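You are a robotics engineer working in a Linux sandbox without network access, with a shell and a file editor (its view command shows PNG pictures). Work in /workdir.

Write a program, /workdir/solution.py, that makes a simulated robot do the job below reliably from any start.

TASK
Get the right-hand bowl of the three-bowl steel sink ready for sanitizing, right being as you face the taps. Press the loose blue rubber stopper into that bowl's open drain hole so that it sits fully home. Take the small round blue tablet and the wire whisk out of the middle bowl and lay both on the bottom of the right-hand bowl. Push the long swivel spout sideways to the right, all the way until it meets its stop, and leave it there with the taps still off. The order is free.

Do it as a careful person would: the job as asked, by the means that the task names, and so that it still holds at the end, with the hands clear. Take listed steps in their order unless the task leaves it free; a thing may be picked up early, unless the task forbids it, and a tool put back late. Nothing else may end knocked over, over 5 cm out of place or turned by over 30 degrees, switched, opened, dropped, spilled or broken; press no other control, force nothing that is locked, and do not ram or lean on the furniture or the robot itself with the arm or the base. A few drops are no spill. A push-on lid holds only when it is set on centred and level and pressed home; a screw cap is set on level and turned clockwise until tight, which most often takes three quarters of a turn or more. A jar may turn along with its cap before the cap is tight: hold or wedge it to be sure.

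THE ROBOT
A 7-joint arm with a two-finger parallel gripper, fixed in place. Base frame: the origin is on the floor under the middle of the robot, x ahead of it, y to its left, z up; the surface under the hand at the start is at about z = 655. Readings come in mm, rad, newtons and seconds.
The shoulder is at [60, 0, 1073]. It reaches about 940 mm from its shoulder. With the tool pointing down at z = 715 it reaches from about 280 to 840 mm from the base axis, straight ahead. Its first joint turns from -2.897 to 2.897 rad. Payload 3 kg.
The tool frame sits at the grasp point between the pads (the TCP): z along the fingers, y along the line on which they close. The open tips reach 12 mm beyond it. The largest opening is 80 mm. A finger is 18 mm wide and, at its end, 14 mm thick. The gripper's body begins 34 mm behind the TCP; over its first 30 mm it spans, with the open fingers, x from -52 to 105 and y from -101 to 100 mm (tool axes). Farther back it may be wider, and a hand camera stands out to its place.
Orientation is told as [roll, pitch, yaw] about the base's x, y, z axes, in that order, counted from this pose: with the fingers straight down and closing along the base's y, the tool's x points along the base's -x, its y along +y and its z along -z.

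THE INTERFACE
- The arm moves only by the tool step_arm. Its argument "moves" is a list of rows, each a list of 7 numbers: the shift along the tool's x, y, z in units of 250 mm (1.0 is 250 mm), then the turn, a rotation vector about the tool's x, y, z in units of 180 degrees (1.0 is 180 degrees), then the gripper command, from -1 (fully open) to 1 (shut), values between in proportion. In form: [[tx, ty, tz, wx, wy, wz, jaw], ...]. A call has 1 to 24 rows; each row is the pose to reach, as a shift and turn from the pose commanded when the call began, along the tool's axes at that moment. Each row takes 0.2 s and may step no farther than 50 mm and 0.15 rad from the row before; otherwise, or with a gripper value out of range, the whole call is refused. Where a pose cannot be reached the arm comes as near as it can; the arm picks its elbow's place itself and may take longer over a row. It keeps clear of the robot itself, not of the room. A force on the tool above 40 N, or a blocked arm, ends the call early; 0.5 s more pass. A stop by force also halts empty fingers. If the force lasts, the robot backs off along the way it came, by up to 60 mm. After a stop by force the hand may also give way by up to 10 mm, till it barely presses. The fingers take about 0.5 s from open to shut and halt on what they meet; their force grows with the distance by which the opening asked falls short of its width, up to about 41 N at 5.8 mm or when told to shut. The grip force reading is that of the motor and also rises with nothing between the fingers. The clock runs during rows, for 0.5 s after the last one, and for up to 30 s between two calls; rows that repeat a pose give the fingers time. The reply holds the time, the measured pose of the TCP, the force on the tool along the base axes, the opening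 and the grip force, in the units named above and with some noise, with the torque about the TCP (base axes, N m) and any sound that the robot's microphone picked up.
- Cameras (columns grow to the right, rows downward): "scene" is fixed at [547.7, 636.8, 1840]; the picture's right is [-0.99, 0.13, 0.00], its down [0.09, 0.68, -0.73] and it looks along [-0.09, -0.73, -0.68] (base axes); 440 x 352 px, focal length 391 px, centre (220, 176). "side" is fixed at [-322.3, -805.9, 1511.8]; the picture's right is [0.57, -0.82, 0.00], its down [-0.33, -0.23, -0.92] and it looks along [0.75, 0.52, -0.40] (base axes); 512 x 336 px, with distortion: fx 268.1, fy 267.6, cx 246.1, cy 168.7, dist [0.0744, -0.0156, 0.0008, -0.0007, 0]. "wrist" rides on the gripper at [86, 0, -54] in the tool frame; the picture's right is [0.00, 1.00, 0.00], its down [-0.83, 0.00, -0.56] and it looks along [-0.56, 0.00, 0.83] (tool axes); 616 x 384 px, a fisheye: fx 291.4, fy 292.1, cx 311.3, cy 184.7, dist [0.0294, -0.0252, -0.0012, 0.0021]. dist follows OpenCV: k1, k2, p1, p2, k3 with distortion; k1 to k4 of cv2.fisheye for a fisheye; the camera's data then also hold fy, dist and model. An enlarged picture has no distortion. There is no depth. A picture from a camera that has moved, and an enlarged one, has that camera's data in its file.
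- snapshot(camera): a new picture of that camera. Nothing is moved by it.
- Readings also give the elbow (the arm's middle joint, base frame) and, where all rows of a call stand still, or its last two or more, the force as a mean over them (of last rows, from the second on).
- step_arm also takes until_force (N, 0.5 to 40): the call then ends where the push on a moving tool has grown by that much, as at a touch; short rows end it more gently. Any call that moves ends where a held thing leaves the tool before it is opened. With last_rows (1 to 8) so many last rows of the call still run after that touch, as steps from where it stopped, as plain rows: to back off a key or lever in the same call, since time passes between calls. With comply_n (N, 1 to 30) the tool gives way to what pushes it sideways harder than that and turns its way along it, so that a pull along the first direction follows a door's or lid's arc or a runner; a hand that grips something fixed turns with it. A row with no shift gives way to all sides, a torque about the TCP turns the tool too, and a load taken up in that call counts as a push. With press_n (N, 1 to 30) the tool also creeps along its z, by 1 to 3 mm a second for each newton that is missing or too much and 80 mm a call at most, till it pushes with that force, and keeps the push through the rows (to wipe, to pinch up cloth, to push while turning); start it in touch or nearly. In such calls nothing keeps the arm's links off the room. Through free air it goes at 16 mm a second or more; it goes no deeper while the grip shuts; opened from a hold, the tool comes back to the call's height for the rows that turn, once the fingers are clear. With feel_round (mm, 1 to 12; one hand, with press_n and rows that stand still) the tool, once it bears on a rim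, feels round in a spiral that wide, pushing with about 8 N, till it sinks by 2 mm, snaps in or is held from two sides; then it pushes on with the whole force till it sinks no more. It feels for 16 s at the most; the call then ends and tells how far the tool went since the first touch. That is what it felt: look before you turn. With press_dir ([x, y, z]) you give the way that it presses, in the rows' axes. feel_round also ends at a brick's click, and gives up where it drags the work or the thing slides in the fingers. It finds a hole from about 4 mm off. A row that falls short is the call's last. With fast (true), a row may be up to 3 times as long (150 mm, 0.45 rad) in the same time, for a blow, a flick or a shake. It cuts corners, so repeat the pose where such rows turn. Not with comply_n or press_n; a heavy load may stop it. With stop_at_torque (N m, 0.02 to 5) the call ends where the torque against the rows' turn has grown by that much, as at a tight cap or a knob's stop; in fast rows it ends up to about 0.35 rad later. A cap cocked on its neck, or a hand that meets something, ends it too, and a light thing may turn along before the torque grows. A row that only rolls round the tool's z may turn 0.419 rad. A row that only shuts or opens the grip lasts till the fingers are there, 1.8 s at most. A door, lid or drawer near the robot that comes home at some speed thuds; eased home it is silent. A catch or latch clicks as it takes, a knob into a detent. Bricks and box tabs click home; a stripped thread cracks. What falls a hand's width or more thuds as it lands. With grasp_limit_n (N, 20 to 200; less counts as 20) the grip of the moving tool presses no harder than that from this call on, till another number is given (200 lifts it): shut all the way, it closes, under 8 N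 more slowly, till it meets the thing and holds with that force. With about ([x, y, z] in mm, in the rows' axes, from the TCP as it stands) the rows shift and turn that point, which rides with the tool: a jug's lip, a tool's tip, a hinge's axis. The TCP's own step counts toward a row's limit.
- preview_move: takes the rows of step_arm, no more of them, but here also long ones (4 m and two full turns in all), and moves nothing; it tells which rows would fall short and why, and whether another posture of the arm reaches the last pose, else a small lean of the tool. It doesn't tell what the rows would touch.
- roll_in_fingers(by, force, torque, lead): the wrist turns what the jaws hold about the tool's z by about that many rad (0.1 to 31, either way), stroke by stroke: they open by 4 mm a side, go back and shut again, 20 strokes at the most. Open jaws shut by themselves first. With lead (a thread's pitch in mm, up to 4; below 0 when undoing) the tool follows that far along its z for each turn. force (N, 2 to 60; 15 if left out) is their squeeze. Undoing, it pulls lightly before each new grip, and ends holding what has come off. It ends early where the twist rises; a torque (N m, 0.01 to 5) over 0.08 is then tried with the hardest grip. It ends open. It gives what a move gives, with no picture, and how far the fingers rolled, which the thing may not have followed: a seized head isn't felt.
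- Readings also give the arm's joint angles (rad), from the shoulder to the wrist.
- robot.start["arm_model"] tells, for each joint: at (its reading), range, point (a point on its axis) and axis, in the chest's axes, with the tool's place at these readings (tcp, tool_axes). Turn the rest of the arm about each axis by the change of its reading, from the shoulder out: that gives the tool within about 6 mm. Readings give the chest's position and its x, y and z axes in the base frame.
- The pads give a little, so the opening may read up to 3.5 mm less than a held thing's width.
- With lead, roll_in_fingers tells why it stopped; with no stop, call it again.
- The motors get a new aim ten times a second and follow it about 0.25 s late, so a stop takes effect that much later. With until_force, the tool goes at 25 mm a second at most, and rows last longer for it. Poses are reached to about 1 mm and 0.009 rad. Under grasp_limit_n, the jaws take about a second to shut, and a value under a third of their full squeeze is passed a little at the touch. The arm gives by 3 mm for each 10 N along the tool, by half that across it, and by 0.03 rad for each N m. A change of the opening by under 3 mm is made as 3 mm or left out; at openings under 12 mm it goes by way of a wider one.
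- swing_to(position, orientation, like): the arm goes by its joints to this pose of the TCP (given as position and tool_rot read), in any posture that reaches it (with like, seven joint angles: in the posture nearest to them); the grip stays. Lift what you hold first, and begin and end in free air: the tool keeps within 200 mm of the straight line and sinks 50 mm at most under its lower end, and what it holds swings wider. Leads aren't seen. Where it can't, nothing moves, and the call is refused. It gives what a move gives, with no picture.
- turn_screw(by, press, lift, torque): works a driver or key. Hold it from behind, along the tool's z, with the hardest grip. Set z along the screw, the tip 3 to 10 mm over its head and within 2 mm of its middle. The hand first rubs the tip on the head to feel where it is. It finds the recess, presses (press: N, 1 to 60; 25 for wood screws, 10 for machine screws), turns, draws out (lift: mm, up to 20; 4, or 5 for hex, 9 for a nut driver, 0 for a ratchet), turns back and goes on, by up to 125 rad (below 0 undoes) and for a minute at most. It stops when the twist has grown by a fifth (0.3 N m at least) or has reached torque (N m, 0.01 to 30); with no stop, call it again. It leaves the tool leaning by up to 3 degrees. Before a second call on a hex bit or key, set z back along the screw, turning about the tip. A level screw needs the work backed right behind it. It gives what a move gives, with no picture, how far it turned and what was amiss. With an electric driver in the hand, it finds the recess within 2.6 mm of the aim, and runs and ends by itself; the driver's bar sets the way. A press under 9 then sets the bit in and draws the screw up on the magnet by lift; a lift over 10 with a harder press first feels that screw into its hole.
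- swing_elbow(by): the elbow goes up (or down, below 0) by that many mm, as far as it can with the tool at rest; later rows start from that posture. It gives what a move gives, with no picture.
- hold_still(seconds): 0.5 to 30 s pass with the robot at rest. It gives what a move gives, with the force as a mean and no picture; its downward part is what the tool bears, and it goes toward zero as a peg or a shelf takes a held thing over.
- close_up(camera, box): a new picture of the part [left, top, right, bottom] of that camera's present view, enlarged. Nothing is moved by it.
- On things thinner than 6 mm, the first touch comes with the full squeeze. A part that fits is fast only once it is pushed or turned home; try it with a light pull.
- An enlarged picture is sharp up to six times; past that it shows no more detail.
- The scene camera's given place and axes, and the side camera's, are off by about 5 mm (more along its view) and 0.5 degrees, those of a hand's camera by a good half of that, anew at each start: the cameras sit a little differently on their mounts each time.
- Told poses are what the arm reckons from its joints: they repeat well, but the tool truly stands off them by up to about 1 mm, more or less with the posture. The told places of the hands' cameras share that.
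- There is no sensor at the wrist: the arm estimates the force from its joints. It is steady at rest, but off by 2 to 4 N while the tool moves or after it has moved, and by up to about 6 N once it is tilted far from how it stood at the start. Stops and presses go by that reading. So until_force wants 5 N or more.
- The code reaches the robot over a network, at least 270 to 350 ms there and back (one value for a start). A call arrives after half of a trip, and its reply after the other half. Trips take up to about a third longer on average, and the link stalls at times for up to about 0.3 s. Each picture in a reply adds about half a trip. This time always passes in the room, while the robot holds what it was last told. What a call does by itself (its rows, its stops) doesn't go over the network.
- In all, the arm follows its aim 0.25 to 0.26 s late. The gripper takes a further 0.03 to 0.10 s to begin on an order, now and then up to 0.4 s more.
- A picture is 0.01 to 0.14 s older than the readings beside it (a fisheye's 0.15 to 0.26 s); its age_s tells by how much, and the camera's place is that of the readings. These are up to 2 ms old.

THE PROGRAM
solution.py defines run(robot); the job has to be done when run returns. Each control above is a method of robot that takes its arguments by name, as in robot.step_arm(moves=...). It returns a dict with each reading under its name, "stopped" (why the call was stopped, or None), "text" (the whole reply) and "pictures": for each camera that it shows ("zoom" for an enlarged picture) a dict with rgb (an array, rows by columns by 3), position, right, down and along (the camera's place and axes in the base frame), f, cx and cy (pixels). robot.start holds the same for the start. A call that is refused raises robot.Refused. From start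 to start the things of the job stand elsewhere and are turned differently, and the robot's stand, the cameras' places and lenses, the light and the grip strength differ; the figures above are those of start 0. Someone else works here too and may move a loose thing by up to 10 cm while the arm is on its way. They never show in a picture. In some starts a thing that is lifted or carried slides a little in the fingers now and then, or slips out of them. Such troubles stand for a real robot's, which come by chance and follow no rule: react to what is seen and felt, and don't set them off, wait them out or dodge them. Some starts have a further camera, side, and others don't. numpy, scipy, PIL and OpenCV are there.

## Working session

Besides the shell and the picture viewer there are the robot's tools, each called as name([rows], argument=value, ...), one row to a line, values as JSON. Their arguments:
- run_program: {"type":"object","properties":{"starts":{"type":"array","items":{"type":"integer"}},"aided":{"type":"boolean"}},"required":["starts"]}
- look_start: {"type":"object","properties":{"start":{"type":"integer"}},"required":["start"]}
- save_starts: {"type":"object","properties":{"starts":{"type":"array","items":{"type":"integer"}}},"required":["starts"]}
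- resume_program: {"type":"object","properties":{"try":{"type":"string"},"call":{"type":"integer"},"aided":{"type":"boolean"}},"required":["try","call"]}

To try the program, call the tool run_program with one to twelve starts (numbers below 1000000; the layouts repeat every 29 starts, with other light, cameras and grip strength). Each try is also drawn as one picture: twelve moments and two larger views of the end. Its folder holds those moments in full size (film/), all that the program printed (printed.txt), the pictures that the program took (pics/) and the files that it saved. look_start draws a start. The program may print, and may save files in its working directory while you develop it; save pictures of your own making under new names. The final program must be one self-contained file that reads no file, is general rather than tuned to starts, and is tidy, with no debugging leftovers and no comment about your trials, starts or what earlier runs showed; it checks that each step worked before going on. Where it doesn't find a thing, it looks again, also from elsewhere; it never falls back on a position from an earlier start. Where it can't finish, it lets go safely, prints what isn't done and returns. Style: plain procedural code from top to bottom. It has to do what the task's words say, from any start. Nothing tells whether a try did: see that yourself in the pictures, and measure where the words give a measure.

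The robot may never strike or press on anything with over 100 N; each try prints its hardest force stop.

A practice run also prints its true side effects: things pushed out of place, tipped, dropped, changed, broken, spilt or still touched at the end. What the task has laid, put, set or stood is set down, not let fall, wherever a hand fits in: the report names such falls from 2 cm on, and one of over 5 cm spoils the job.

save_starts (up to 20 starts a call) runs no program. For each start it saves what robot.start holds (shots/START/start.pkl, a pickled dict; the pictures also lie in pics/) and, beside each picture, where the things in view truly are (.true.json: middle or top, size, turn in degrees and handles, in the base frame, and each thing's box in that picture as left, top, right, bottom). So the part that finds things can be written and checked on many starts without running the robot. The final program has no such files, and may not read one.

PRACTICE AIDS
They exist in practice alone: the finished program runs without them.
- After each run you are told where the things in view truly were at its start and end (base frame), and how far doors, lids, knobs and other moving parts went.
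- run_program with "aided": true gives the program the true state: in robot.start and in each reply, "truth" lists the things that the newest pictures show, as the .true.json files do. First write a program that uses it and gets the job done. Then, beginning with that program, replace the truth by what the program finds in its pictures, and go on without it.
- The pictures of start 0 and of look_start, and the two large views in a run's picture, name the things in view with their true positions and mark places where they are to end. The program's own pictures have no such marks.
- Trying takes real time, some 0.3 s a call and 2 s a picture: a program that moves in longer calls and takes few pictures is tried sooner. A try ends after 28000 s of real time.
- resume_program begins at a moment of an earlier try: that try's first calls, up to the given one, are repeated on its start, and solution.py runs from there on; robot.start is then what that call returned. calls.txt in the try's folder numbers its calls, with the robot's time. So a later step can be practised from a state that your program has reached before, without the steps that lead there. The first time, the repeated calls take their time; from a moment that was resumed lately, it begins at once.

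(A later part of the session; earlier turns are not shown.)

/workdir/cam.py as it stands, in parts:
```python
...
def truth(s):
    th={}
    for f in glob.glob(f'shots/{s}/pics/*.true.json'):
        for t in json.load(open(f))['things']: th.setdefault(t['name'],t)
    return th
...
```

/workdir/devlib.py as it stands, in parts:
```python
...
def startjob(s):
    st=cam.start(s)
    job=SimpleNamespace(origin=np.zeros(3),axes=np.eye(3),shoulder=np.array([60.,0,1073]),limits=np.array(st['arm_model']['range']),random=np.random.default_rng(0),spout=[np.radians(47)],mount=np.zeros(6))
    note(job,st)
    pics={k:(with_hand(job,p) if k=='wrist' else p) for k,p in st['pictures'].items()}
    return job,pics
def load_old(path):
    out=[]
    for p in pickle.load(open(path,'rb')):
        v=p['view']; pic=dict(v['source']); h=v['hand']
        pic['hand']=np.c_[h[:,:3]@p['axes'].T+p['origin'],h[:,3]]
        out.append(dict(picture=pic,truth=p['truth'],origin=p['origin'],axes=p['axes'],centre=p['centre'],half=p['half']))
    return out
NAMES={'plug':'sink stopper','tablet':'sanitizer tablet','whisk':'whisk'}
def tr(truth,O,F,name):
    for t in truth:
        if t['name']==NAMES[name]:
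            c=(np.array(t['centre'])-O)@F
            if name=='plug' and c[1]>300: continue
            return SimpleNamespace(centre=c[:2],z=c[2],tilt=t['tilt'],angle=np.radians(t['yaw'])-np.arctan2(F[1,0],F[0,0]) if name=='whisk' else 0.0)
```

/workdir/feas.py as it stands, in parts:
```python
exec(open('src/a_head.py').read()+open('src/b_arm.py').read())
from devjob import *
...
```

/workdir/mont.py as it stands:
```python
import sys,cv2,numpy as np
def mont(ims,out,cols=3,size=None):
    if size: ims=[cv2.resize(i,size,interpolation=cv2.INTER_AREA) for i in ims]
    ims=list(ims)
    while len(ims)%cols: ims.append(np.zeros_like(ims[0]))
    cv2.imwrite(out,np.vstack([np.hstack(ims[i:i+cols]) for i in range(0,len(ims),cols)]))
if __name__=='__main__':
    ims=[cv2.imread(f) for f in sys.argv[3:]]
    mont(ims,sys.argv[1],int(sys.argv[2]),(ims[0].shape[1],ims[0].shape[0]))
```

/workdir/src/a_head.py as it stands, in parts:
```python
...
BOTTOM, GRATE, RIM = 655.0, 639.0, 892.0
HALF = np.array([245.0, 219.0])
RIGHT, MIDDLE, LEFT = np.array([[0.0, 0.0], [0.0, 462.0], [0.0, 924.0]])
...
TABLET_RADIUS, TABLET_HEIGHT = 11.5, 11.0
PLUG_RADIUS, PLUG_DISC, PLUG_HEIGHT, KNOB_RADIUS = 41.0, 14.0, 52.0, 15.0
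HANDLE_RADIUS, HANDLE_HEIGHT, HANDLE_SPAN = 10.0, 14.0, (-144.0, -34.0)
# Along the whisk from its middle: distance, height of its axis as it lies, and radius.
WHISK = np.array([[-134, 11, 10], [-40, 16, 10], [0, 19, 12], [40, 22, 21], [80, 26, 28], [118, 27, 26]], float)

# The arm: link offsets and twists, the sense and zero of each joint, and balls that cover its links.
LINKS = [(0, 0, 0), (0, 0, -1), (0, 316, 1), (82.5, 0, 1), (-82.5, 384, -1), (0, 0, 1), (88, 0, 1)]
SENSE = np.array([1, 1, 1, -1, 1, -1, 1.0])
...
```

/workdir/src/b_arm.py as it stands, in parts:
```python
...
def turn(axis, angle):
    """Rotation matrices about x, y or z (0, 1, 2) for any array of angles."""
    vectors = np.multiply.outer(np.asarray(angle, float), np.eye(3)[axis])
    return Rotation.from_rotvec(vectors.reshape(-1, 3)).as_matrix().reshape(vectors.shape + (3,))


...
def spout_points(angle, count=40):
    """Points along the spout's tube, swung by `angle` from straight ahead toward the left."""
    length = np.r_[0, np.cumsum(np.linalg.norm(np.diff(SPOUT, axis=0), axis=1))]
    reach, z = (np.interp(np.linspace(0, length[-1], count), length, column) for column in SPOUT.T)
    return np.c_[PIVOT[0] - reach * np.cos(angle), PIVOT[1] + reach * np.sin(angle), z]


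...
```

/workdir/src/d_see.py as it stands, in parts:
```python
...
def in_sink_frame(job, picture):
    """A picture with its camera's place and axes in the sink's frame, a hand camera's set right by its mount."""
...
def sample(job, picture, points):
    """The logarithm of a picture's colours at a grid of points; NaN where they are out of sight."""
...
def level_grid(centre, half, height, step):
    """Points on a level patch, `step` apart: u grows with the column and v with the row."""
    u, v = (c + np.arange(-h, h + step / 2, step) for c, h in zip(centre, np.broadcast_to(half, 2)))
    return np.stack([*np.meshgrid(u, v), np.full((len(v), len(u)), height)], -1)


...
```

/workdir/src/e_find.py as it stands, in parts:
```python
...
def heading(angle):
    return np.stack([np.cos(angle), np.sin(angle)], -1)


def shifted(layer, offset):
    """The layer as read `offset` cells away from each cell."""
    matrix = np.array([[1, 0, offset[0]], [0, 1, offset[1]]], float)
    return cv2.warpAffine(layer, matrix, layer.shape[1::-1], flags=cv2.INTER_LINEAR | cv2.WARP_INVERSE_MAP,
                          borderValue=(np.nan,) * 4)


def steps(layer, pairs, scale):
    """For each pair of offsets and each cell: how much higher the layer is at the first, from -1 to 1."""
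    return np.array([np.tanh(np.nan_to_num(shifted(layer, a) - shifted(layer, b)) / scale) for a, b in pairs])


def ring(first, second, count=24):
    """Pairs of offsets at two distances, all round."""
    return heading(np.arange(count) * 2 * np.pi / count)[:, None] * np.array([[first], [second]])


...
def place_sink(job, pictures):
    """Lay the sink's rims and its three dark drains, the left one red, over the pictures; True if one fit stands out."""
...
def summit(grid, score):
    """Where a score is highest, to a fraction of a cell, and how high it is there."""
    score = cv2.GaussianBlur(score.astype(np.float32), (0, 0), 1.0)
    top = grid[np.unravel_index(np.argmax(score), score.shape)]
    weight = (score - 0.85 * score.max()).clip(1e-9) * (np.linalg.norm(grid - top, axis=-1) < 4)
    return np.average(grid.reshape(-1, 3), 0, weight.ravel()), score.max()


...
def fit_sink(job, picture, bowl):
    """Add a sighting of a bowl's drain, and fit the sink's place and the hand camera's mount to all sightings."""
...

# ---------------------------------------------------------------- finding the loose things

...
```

View /workdir/v/a.png

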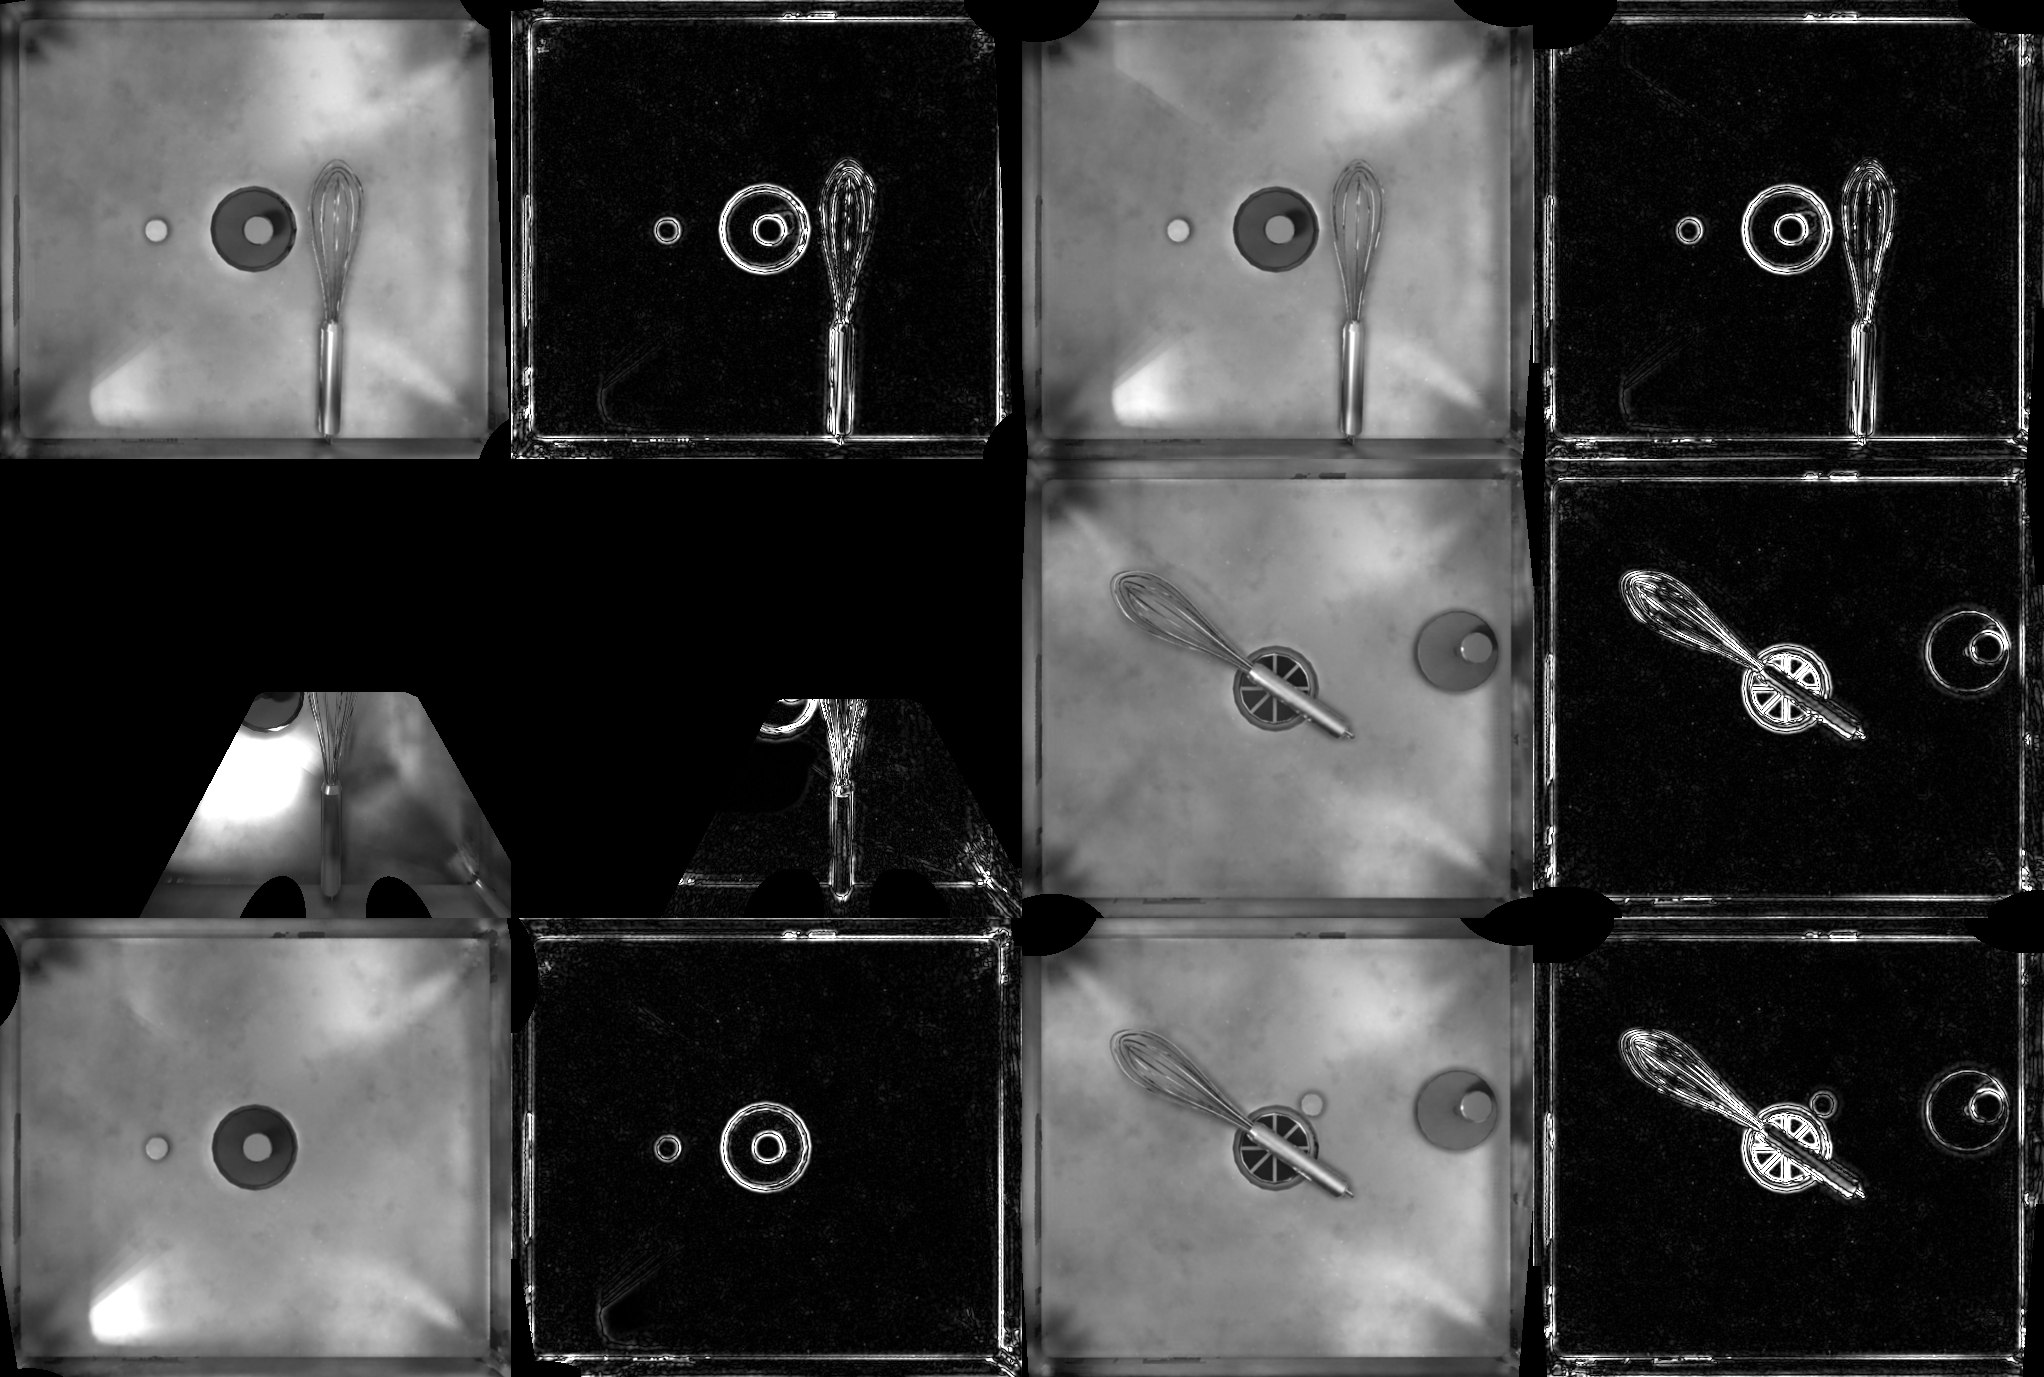

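```bash
cd /workdir && python3 - <<'E'
s=open('src/e_find.py').read()
i=s.index('# ---------------------------------------------------------------- finding the loose things')
s=s[:i]+'''# ---------------------------------------------------------------- finding the things

def on_bottom(points, bowl, margin):
    return (np.abs(points[..., :2] - bowl) < HALF - margin).all(-1)


def find_disc(job, picture, bowl, radius, height, blueness):
    """The middle of a disc whose top lies at that height and is so much bluer than the steel; None if there is none."""
    grid = level_grid(bowl, HALF + 10, height, 1.0)
    colours = sample(job, picture, grid)
    blue = colours[..., 2] - colours[..., 0]
    blue = np.nan_to_num((blue - np.nanpercentile(blue, 30)) / blueness - 1).clip(0, 1)
    pairs = ring(radius - 3.5, radius + 2.5)
    edge = np.abs(steps(colours, pairs, 0.25)).max(-1) * [np.nan_to_num(shifted(blue, inner)) for inner, _ in pairs]
    point, score = summit(grid, (edge.mean(0) + np.quantile(edge, 0.3, axis=0)) / 2 * on_bottom(grid, bowl, radius - 8))
    job.score = score
    if score < 0.45:
        return None
    grid = level_grid(point[:2], radius + 10, height, 0.5)
    edge = np.abs(steps(sample(job, picture, grid), ring(2 * radius - 2, 2 * radius + 2, 32), 0.4)).mean((0, -1))
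    return SimpleNamespace(centre=summit(grid, edge * (np.linalg.norm(grid - point, axis=-1) < 6))[0][:2], angle=0.0)


def whisk_pattern(gap):
    """Points of the whisk (along, across, height) that show fine detail (+1), and those `gap` outside it (-1)."""
    along = np.arange(-132.0, 140, 8)
    width, height = np.interp(along, *WHISK_OUTLINE.T), np.interp(along, *WHISK.T[:2])
    wires = along > HANDLE_END
    rows = [np.c_[along, side * (width - wires), height, np.ones(len(along))] for side in (-1, 1)]
    rows += [np.c_[along, side * (width + gap), height, -np.ones(len(along))] for side in (-1, 1)]
    rows += [np.c_[along, side * width / 3, height, np.full(len(along), 0.5)][wires] for side in (-1, 1)]
    rows += [[[end, across, z, -1] for across in (-8, 0, 8) for end, z in ((-145 - gap, 12), (143 + gap, 27))]]
    return np.concatenate(rows)


def find_whisk(job, picture, bowl):
    """The whisk's middle and the way from its handle to its wires, by its fine detail on the smooth steel."""
    grid = level_grid(bowl, HALF, BOTTOM, 1.0)
    light = sample(job, picture, grid).mean(-1)
    detail = cv2.GaussianBlur((cv2.GaussianBlur(light, (0, 0), 0.6) - cv2.GaussianBlur(light, (0, 0), 1.8)) ** 2, (0, 0), 1)
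    known = np.isfinite(detail) & on_bottom(grid, bowl, 7) & (np.linalg.norm(grid[..., :2] - bowl, axis=-1) > 50)
    if known.sum() < 2000:
        return None
    noise = max(0.012 ** 2, 8 * np.median(detail[known]))
    detail = np.where(known, detail / (detail + noise) - 0.35, 0).astype(np.float32)
    eye = in_sink_frame(job, picture)["place"]

    def fit(poses, layer, pattern):
        along, across, height, weight = pattern.T
        spots = poses[:, :1] + 1j * poses[:, 1:2] + np.exp(1j * poses[:, 2:]) * (along + 1j * across)
        spots = complex(*eye[:2]) + (spots - complex(*eye[:2])) * (eye[2] - BOTTOM) / (eye[2] - BOTTOM - height)
        spots = (spots - complex(*grid[0, 0, :2])).astype(np.complex64)
        return cv2.remap(layer, spots.real.copy(), spots.imag.copy(), cv2.INTER_LINEAR) @ weight / np.abs(weight).sum()

    poses = np.array([[*p[:2], a] for p in grid[::9, ::9].reshape(-1, 3) for a in np.arange(60) * np.pi / 30])
    poses = poses[on_bottom(poses[:, :2] + 130 * heading(poses[:, 2]), bowl, 0)
                  & on_bottom(poses[:, :2] - 130 * heading(poses[:, 2]), bowl, 0)]
    around = np.stack(np.meshgrid(*[np.arange(-2, 3)] * 3), -1).reshape(-1, 3) * [1, 1, 0.012]
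    for spacing, keep in ((9, 30), (3, 6), (1, 1), (0.5, 1)):
        layer, pattern = cv2.GaussianBlur(detail, (0, 0), spacing / 2 + 0.5), whisk_pattern(5 + spacing)
        score = np.concatenate([fit(poses[i:i + 9000], layer, pattern) for i in range(0, len(poses), 9000)])
        best = poses[np.argsort(-score)[:keep]]
        poses = (best[:, None] + around * spacing / 3).reshape(-1, 3)
    shown = pattern[pattern[:, 3] > 0]
    part = fit(best, known.astype(np.float32), shown)[0]
    job.score = (score.max() / max(part, 0.01), part, fit(best, layer, shown)[0] / max(part, 0.01))
    if part < 0.25 or score.max() < 0.2 * part:
        return None
    return SimpleNamespace(centre=best[0, :2], angle=best[0, 2])


def find(job, picture, bowl, name):
    if name == "whisk":
        return find_whisk(job, picture, bowl)
    if name == "tablet":
        return find_disc(job, picture, bowl, TABLET_RADIUS, BOTTOM + TABLET_HEIGHT, 0.25)
    return find_disc(job, picture, bowl, PLUG_RADIUS, BOTTOM + PLUG_DISC, 0.4)


def find_spout(job, pictures):
    """The angle at which the two edges of the spout's tube fit the pictures best; None if none stands out."""
    angles = np.radians(np.arange(-60, 60.1, 0.5))
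    tubes = np.array([spout_points(angle)[10:-3] for angle in angles])
    score = 0
    for picture in pictures:
        rays = tubes - in_sink_frame(job, picture)["place"]
        across = np.cross(np.gradient(tubes, axis=1), rays)
        across /= np.linalg.norm(across, axis=-1, keepdims=True)
        light = np.array([sample(job, picture, tubes + offset * across).mean(-1) for offset in (-16, -5, 5, 16)])
        step = np.tanh(np.nan_to_num([light[1] - light[0], light[2] - light[3]]) / 0.3)
        runs = np.abs(step.reshape(2, len(angles), -1, 9).mean(-1)).mean(-1)
        score = score + np.sqrt(runs[0] * runs[1])
    best = np.argmax(score)
    job.score = score[best], score[np.abs(angles - angles[best]) > 0.15].max()
    return angles[best]
'''
open('src/e_find.py','w').write(s)
s=open('src/a_head.py').read()
s=s.replace('''PLUG_RADIUS, PLUG_DISC, PLUG_HEIGHT, KNOB_RADIUS = 41.0, 14.0, 52.0, 15.0
HANDLE_RADIUS, HANDLE_HEIGHT, HANDLE_SPAN = 10.0, 14.0, (-144.0, -34.0)
''','''PLUG_RADIUS, PLUG_DISC, PLUG_HEIGHT, KNOB_RADIUS = 41.0, 14.0, 52.0, 14.0
HANDLE_RADIUS, HANDLE_END = 10.0, -26.0
''')
s=s.replace('''
# The arm: link''','''# Along the whisk from its middle: distance and half the width of its outline.
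WHISK_OUTLINE = np.array([[-140, 10], [-26, 10], [-22, 7], [20, 13], [50, 21], [95, 26], [120, 22], [135, 13], [142, 0]], float)

# The arm: link''')
open('src/a_head.py','w').write(s)
E
cat > t_fine.py <<'E'
from devlib import *
from mont import mont
import time
P=load_old('runs/007_start4/pics.pkl')
O,F=P[0]['origin'],P[0]['axes']
job=SimpleNamespace(origin=O+[8,-9,0],axes=F@turn(2,0.015),mount=np.zeros(6),sightings=[])
for i,b in ((0,RIGHT),(1,MIDDLE),(2,RIGHT),(3,MIDDLE)):
    fit_sink(job,P[i]['picture'],b)
for i,p in enumerate(P):
    b=RIGHT if p['centre'][1]<231 else MIDDLE
    for n in NAMES:
        t0=time.time(); job.score=0; d=find(job,p['picture'],b,n); t=tr(p['truth'],job.origin,job.axes,n)
        print(i,n,np.round(job.score,2),None if d is None else ((d.centre-t.centre).round(1),round(np.degrees(d.angle-t.angle+np.pi)%360-180,1)),round(time.time()-t0,1))
for s in range(29):
    job,pics=startjob(s); place_sink(job,list(pics.values())); out=[]
    for use in (('wrist','scene','side'),('wrist','scene'),('wrist',),('scene',)):
        a=find_spout(job,[pics[k] for k in use]); out.append('%5.1f %.2f/%.2f'%(np.degrees(a),*job.score))
    print(s,cam.truth(s)['sink spout']['now'],' | '.join(out))
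E
python3 t_fine.py
```

```text
0 plug 0.97 (array([-1.6, -2. ]), np.float64(0.0)) 0.6
0 tablet 0.61 (array([ 296.3, -533.9]), np.float64(0.0)) 0.5
0 whisk [0.08 0.81 0.03] None 0.5
1 plug 0.05 None 0.5
1 tablet 1.0 (array([ 0.4, -2.4]), np.float64(0.0)) 0.5
1 whisk [0.25 1.   0.55] (array([-2.7, -4.7]), np.float64(2.1)) 0.5
2 plug 0.0 None 0.5
2 tablet 0.01 None 0.4
2 whisk [ 2.61  0.   -0.  ] None 0.5
3 plug 0.0 None 0.5
3 tablet 0.0 None 0.4
3 whisk [0.19 0.51 0.29] None 0.5
4 plug 0.84 (array([-3.5, -1.1]), np.float64(0.0)) 0.6
4 tablet 0.8 (array([ 287., -522.]), np.float64(0.0)) 0.5
4 whisk [0.09 0.72 0.07] None 0.6
5 plug 0.97 (array([-1.4, -2.2]), np.float64(0.0)) 0.6
5 tablet 0.59 (array([ 295.1, -532.6]), np.float64(0.0)) 0.5
5 whisk [0.08 0.79 0.07] None 0.5
6 plug 0.98 (array([-1.4, -0.9]), np.float64(0.0)) 0.5
6 tablet 0.63 (array([ 295.2, -530.5]), np.float64(0.0)) 0.5
6 whisk [0.07 0.82 0.03] None 0.6
7 plug 0.05 None 0.5
7 tablet 1.0 (array([-0.2, -1.9]), np.float64(0.0)) 0.5
7 whisk [0.27 1.   0.56] (array([-3.4, -4.1]), np.float64(1.6)) 0.6
8 plug 0.0 None 0.5
8 tablet 0.01 None 0.4
8 whisk [0.35 0.64 0.57] (array([-0.4, -8.4]), np.float64(0.3)) 0.4
9 plug 0.98 (array([-0.6, -1.5]), np.float64(0.0)) 0.6
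9 tablet 0.58 (array([ 295.6, -531.5]), np.float64(0.0)) 0.4
9 whisk [0.32 0.7  0.58] (array([-5.2, -4.1]), np.float64(-0.0)) 0.5
10 plug 0.05 None 0.4
10 tablet 0.99 (array([ 0.6, -1.6]), np.float64(0.0)) 0.4
10 whisk [ 0.09  0.69 -0.05] None 0.4
11 plug 0.06 None 0.5
11 tablet 0.99 (array([-0.4, -0.4]), np.float64(0.0)) 0.4
11 whisk [0.14 0.4  0.12] None 0.4
12 plug 0.98 (array([-2. , -1.3]), np.float64(0.0)) 0.5
12 tablet 0.99 (array([-0.6, -1.6]), np.float64(0.0)) 0.4
12 whisk [0.3  0.71 0.56] (array([-2.8, -5.4]), np.float64(-1.4)) 0.5
0 -45.0  49.0 1.94/1.00 |  49.0 1.43/0.56 |  49.0 0.45/0.32 |  48.5 0.98/0.37
1 -45.0  48.0 1.91/0.94 |  45.0 1.28/0.68 |  47.5 0.77/0.42 |  44.0 0.76/0.37
2 -45.0  46.5 1.94/0.80 |  46.0 1.22/0.58 |  48.5 0.48/0.34 |  46.0 0.93/0.32
3 -45.0  45.5 1.50/0.80 |  44.5 0.90/0.65 | -53.5 0.41/0.41 |  44.5 0.70/0.42
4 -45.0  48.5 1.81/0.84 |  49.0 1.09/0.74 | -52.0 0.40/0.35 |  48.5 0.78/0.41
5 -45.0  50.0 1.88/0.96 |  50.5 1.34/0.82 |  50.0 0.57/0.50 |  51.0 0.79/0.43
6 -45.0  50.0 1.04/0.81 | -42.0 0.65/0.62 | -59.0 0.42/0.39 |  46.5 0.51/0.33
7 -45.0  49.0 1.59/0.96 |  50.5 0.80/0.75 |  50.5 0.49/0.45 | -36.0 0.53/0.42
8 -45.0  49.5 1.84/0.96 |  49.5 1.27/0.60 |  49.0 0.61/0.33 |  50.5 0.69/0.39
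9 -45.0  47.0 2.14/1.42 |  47.0 1.76/0.90 |  47.5 0.83/0.66 |  46.0 0.96/0.33
10 -45.0  46.5 2.09/0.90 |  46.5 1.52/0.71 |  49.0 0.65/0.47 |  47.0 0.99/0.36
11 -45.0  48.0 1.88/0.98 |  52.5 1.11/0.61 |  47.5 0.63/0.44 |  52.5 0.60/0.45
12 -45.0  48.5 2.01/0.88 |  48.5 1.24/0.61 |  49.0 0.44/0.39 |  48.5 0.80/0.44
13 -45.0  46.5 1.60/0.92 |  45.5 0.97/0.68 | -22.5 0.49/0.38 |  45.5 0.80/0.34
14 -45.0  47.0 1.83/0.94 |  46.5 1.24/0.72 |  44.5 0.54/0.38 |  46.5 0.72/0.40
15 -45.0  46.5 1.44/0.92 | -39.5 0.85/0.80 |  49.5 0.47/0.38 |  54.0 0.55/0.54
16 -45.0  46.5 2.06/1.01 |  46.5 1.53/0.79 |  48.5 0.57/0.48 |  46.5 1.00/0.48
17 -45.0  45.0 1.51/0.92 |  45.0 1.27/0.64 |  47.5 0.48/0.36 |  45.0 0.81/0.41
18 -45.0  48.5 1.64/0.88 |  47.5 1.11/0.75 |  47.0 0.72/0.44 |  50.5 0.55/0.52
19 -45.0  50.0 1.47/0.88 |  50.0 1.04/0.67 | -55.0 0.46/0.45 |  51.0 0.76/0.38
20 -45.0  46.0 2.08/0.99 |  46.0 1.36/0.58 |  46.0 0.43/0.32 |  46.0 0.93/0.42
21 -45.0  46.5 1.64/1.02 |  46.5 1.21/0.75 |  56.5 0.56/0.52 |  46.0 0.74/0.44
22 -45.0  45.0 1.71/0.98 |  45.0 1.17/0.68 |  50.0 0.36/0.32 |  45.0 0.86/0.37
23 -45.0  49.0 1.78/0.83 |  48.5 1.42/0.72 |  46.0 0.64/0.43 |  49.0 0.91/0.41
24 -45.0  48.0 2.24/1.15 |  48.0 1.56/0.84 |  47.5 0.85/0.35 |  42.5 0.73/0.54
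25 -45.0  47.5 1.93/0.86 |  48.5 1.35/0.60 |  49.0 0.42/0.31 |  48.0 0.95/0.41
26 -45.0  50.5 1.49/0.70 |  48.0 0.96/0.58 | -24.0 0.31/0.28 |  48.0 0.73/0.36
27 -45.0  48.5 1.38/0.72 |  50.0 0.67/0.62 | -35.0 0.31/0.31 |  50.0 0.67/0.45
28 -45.0  45.5 1.58/0.96 |  45.0 1.07/0.67 |  47.5 0.41/0.39 |  45.0 0.82/0.35
```

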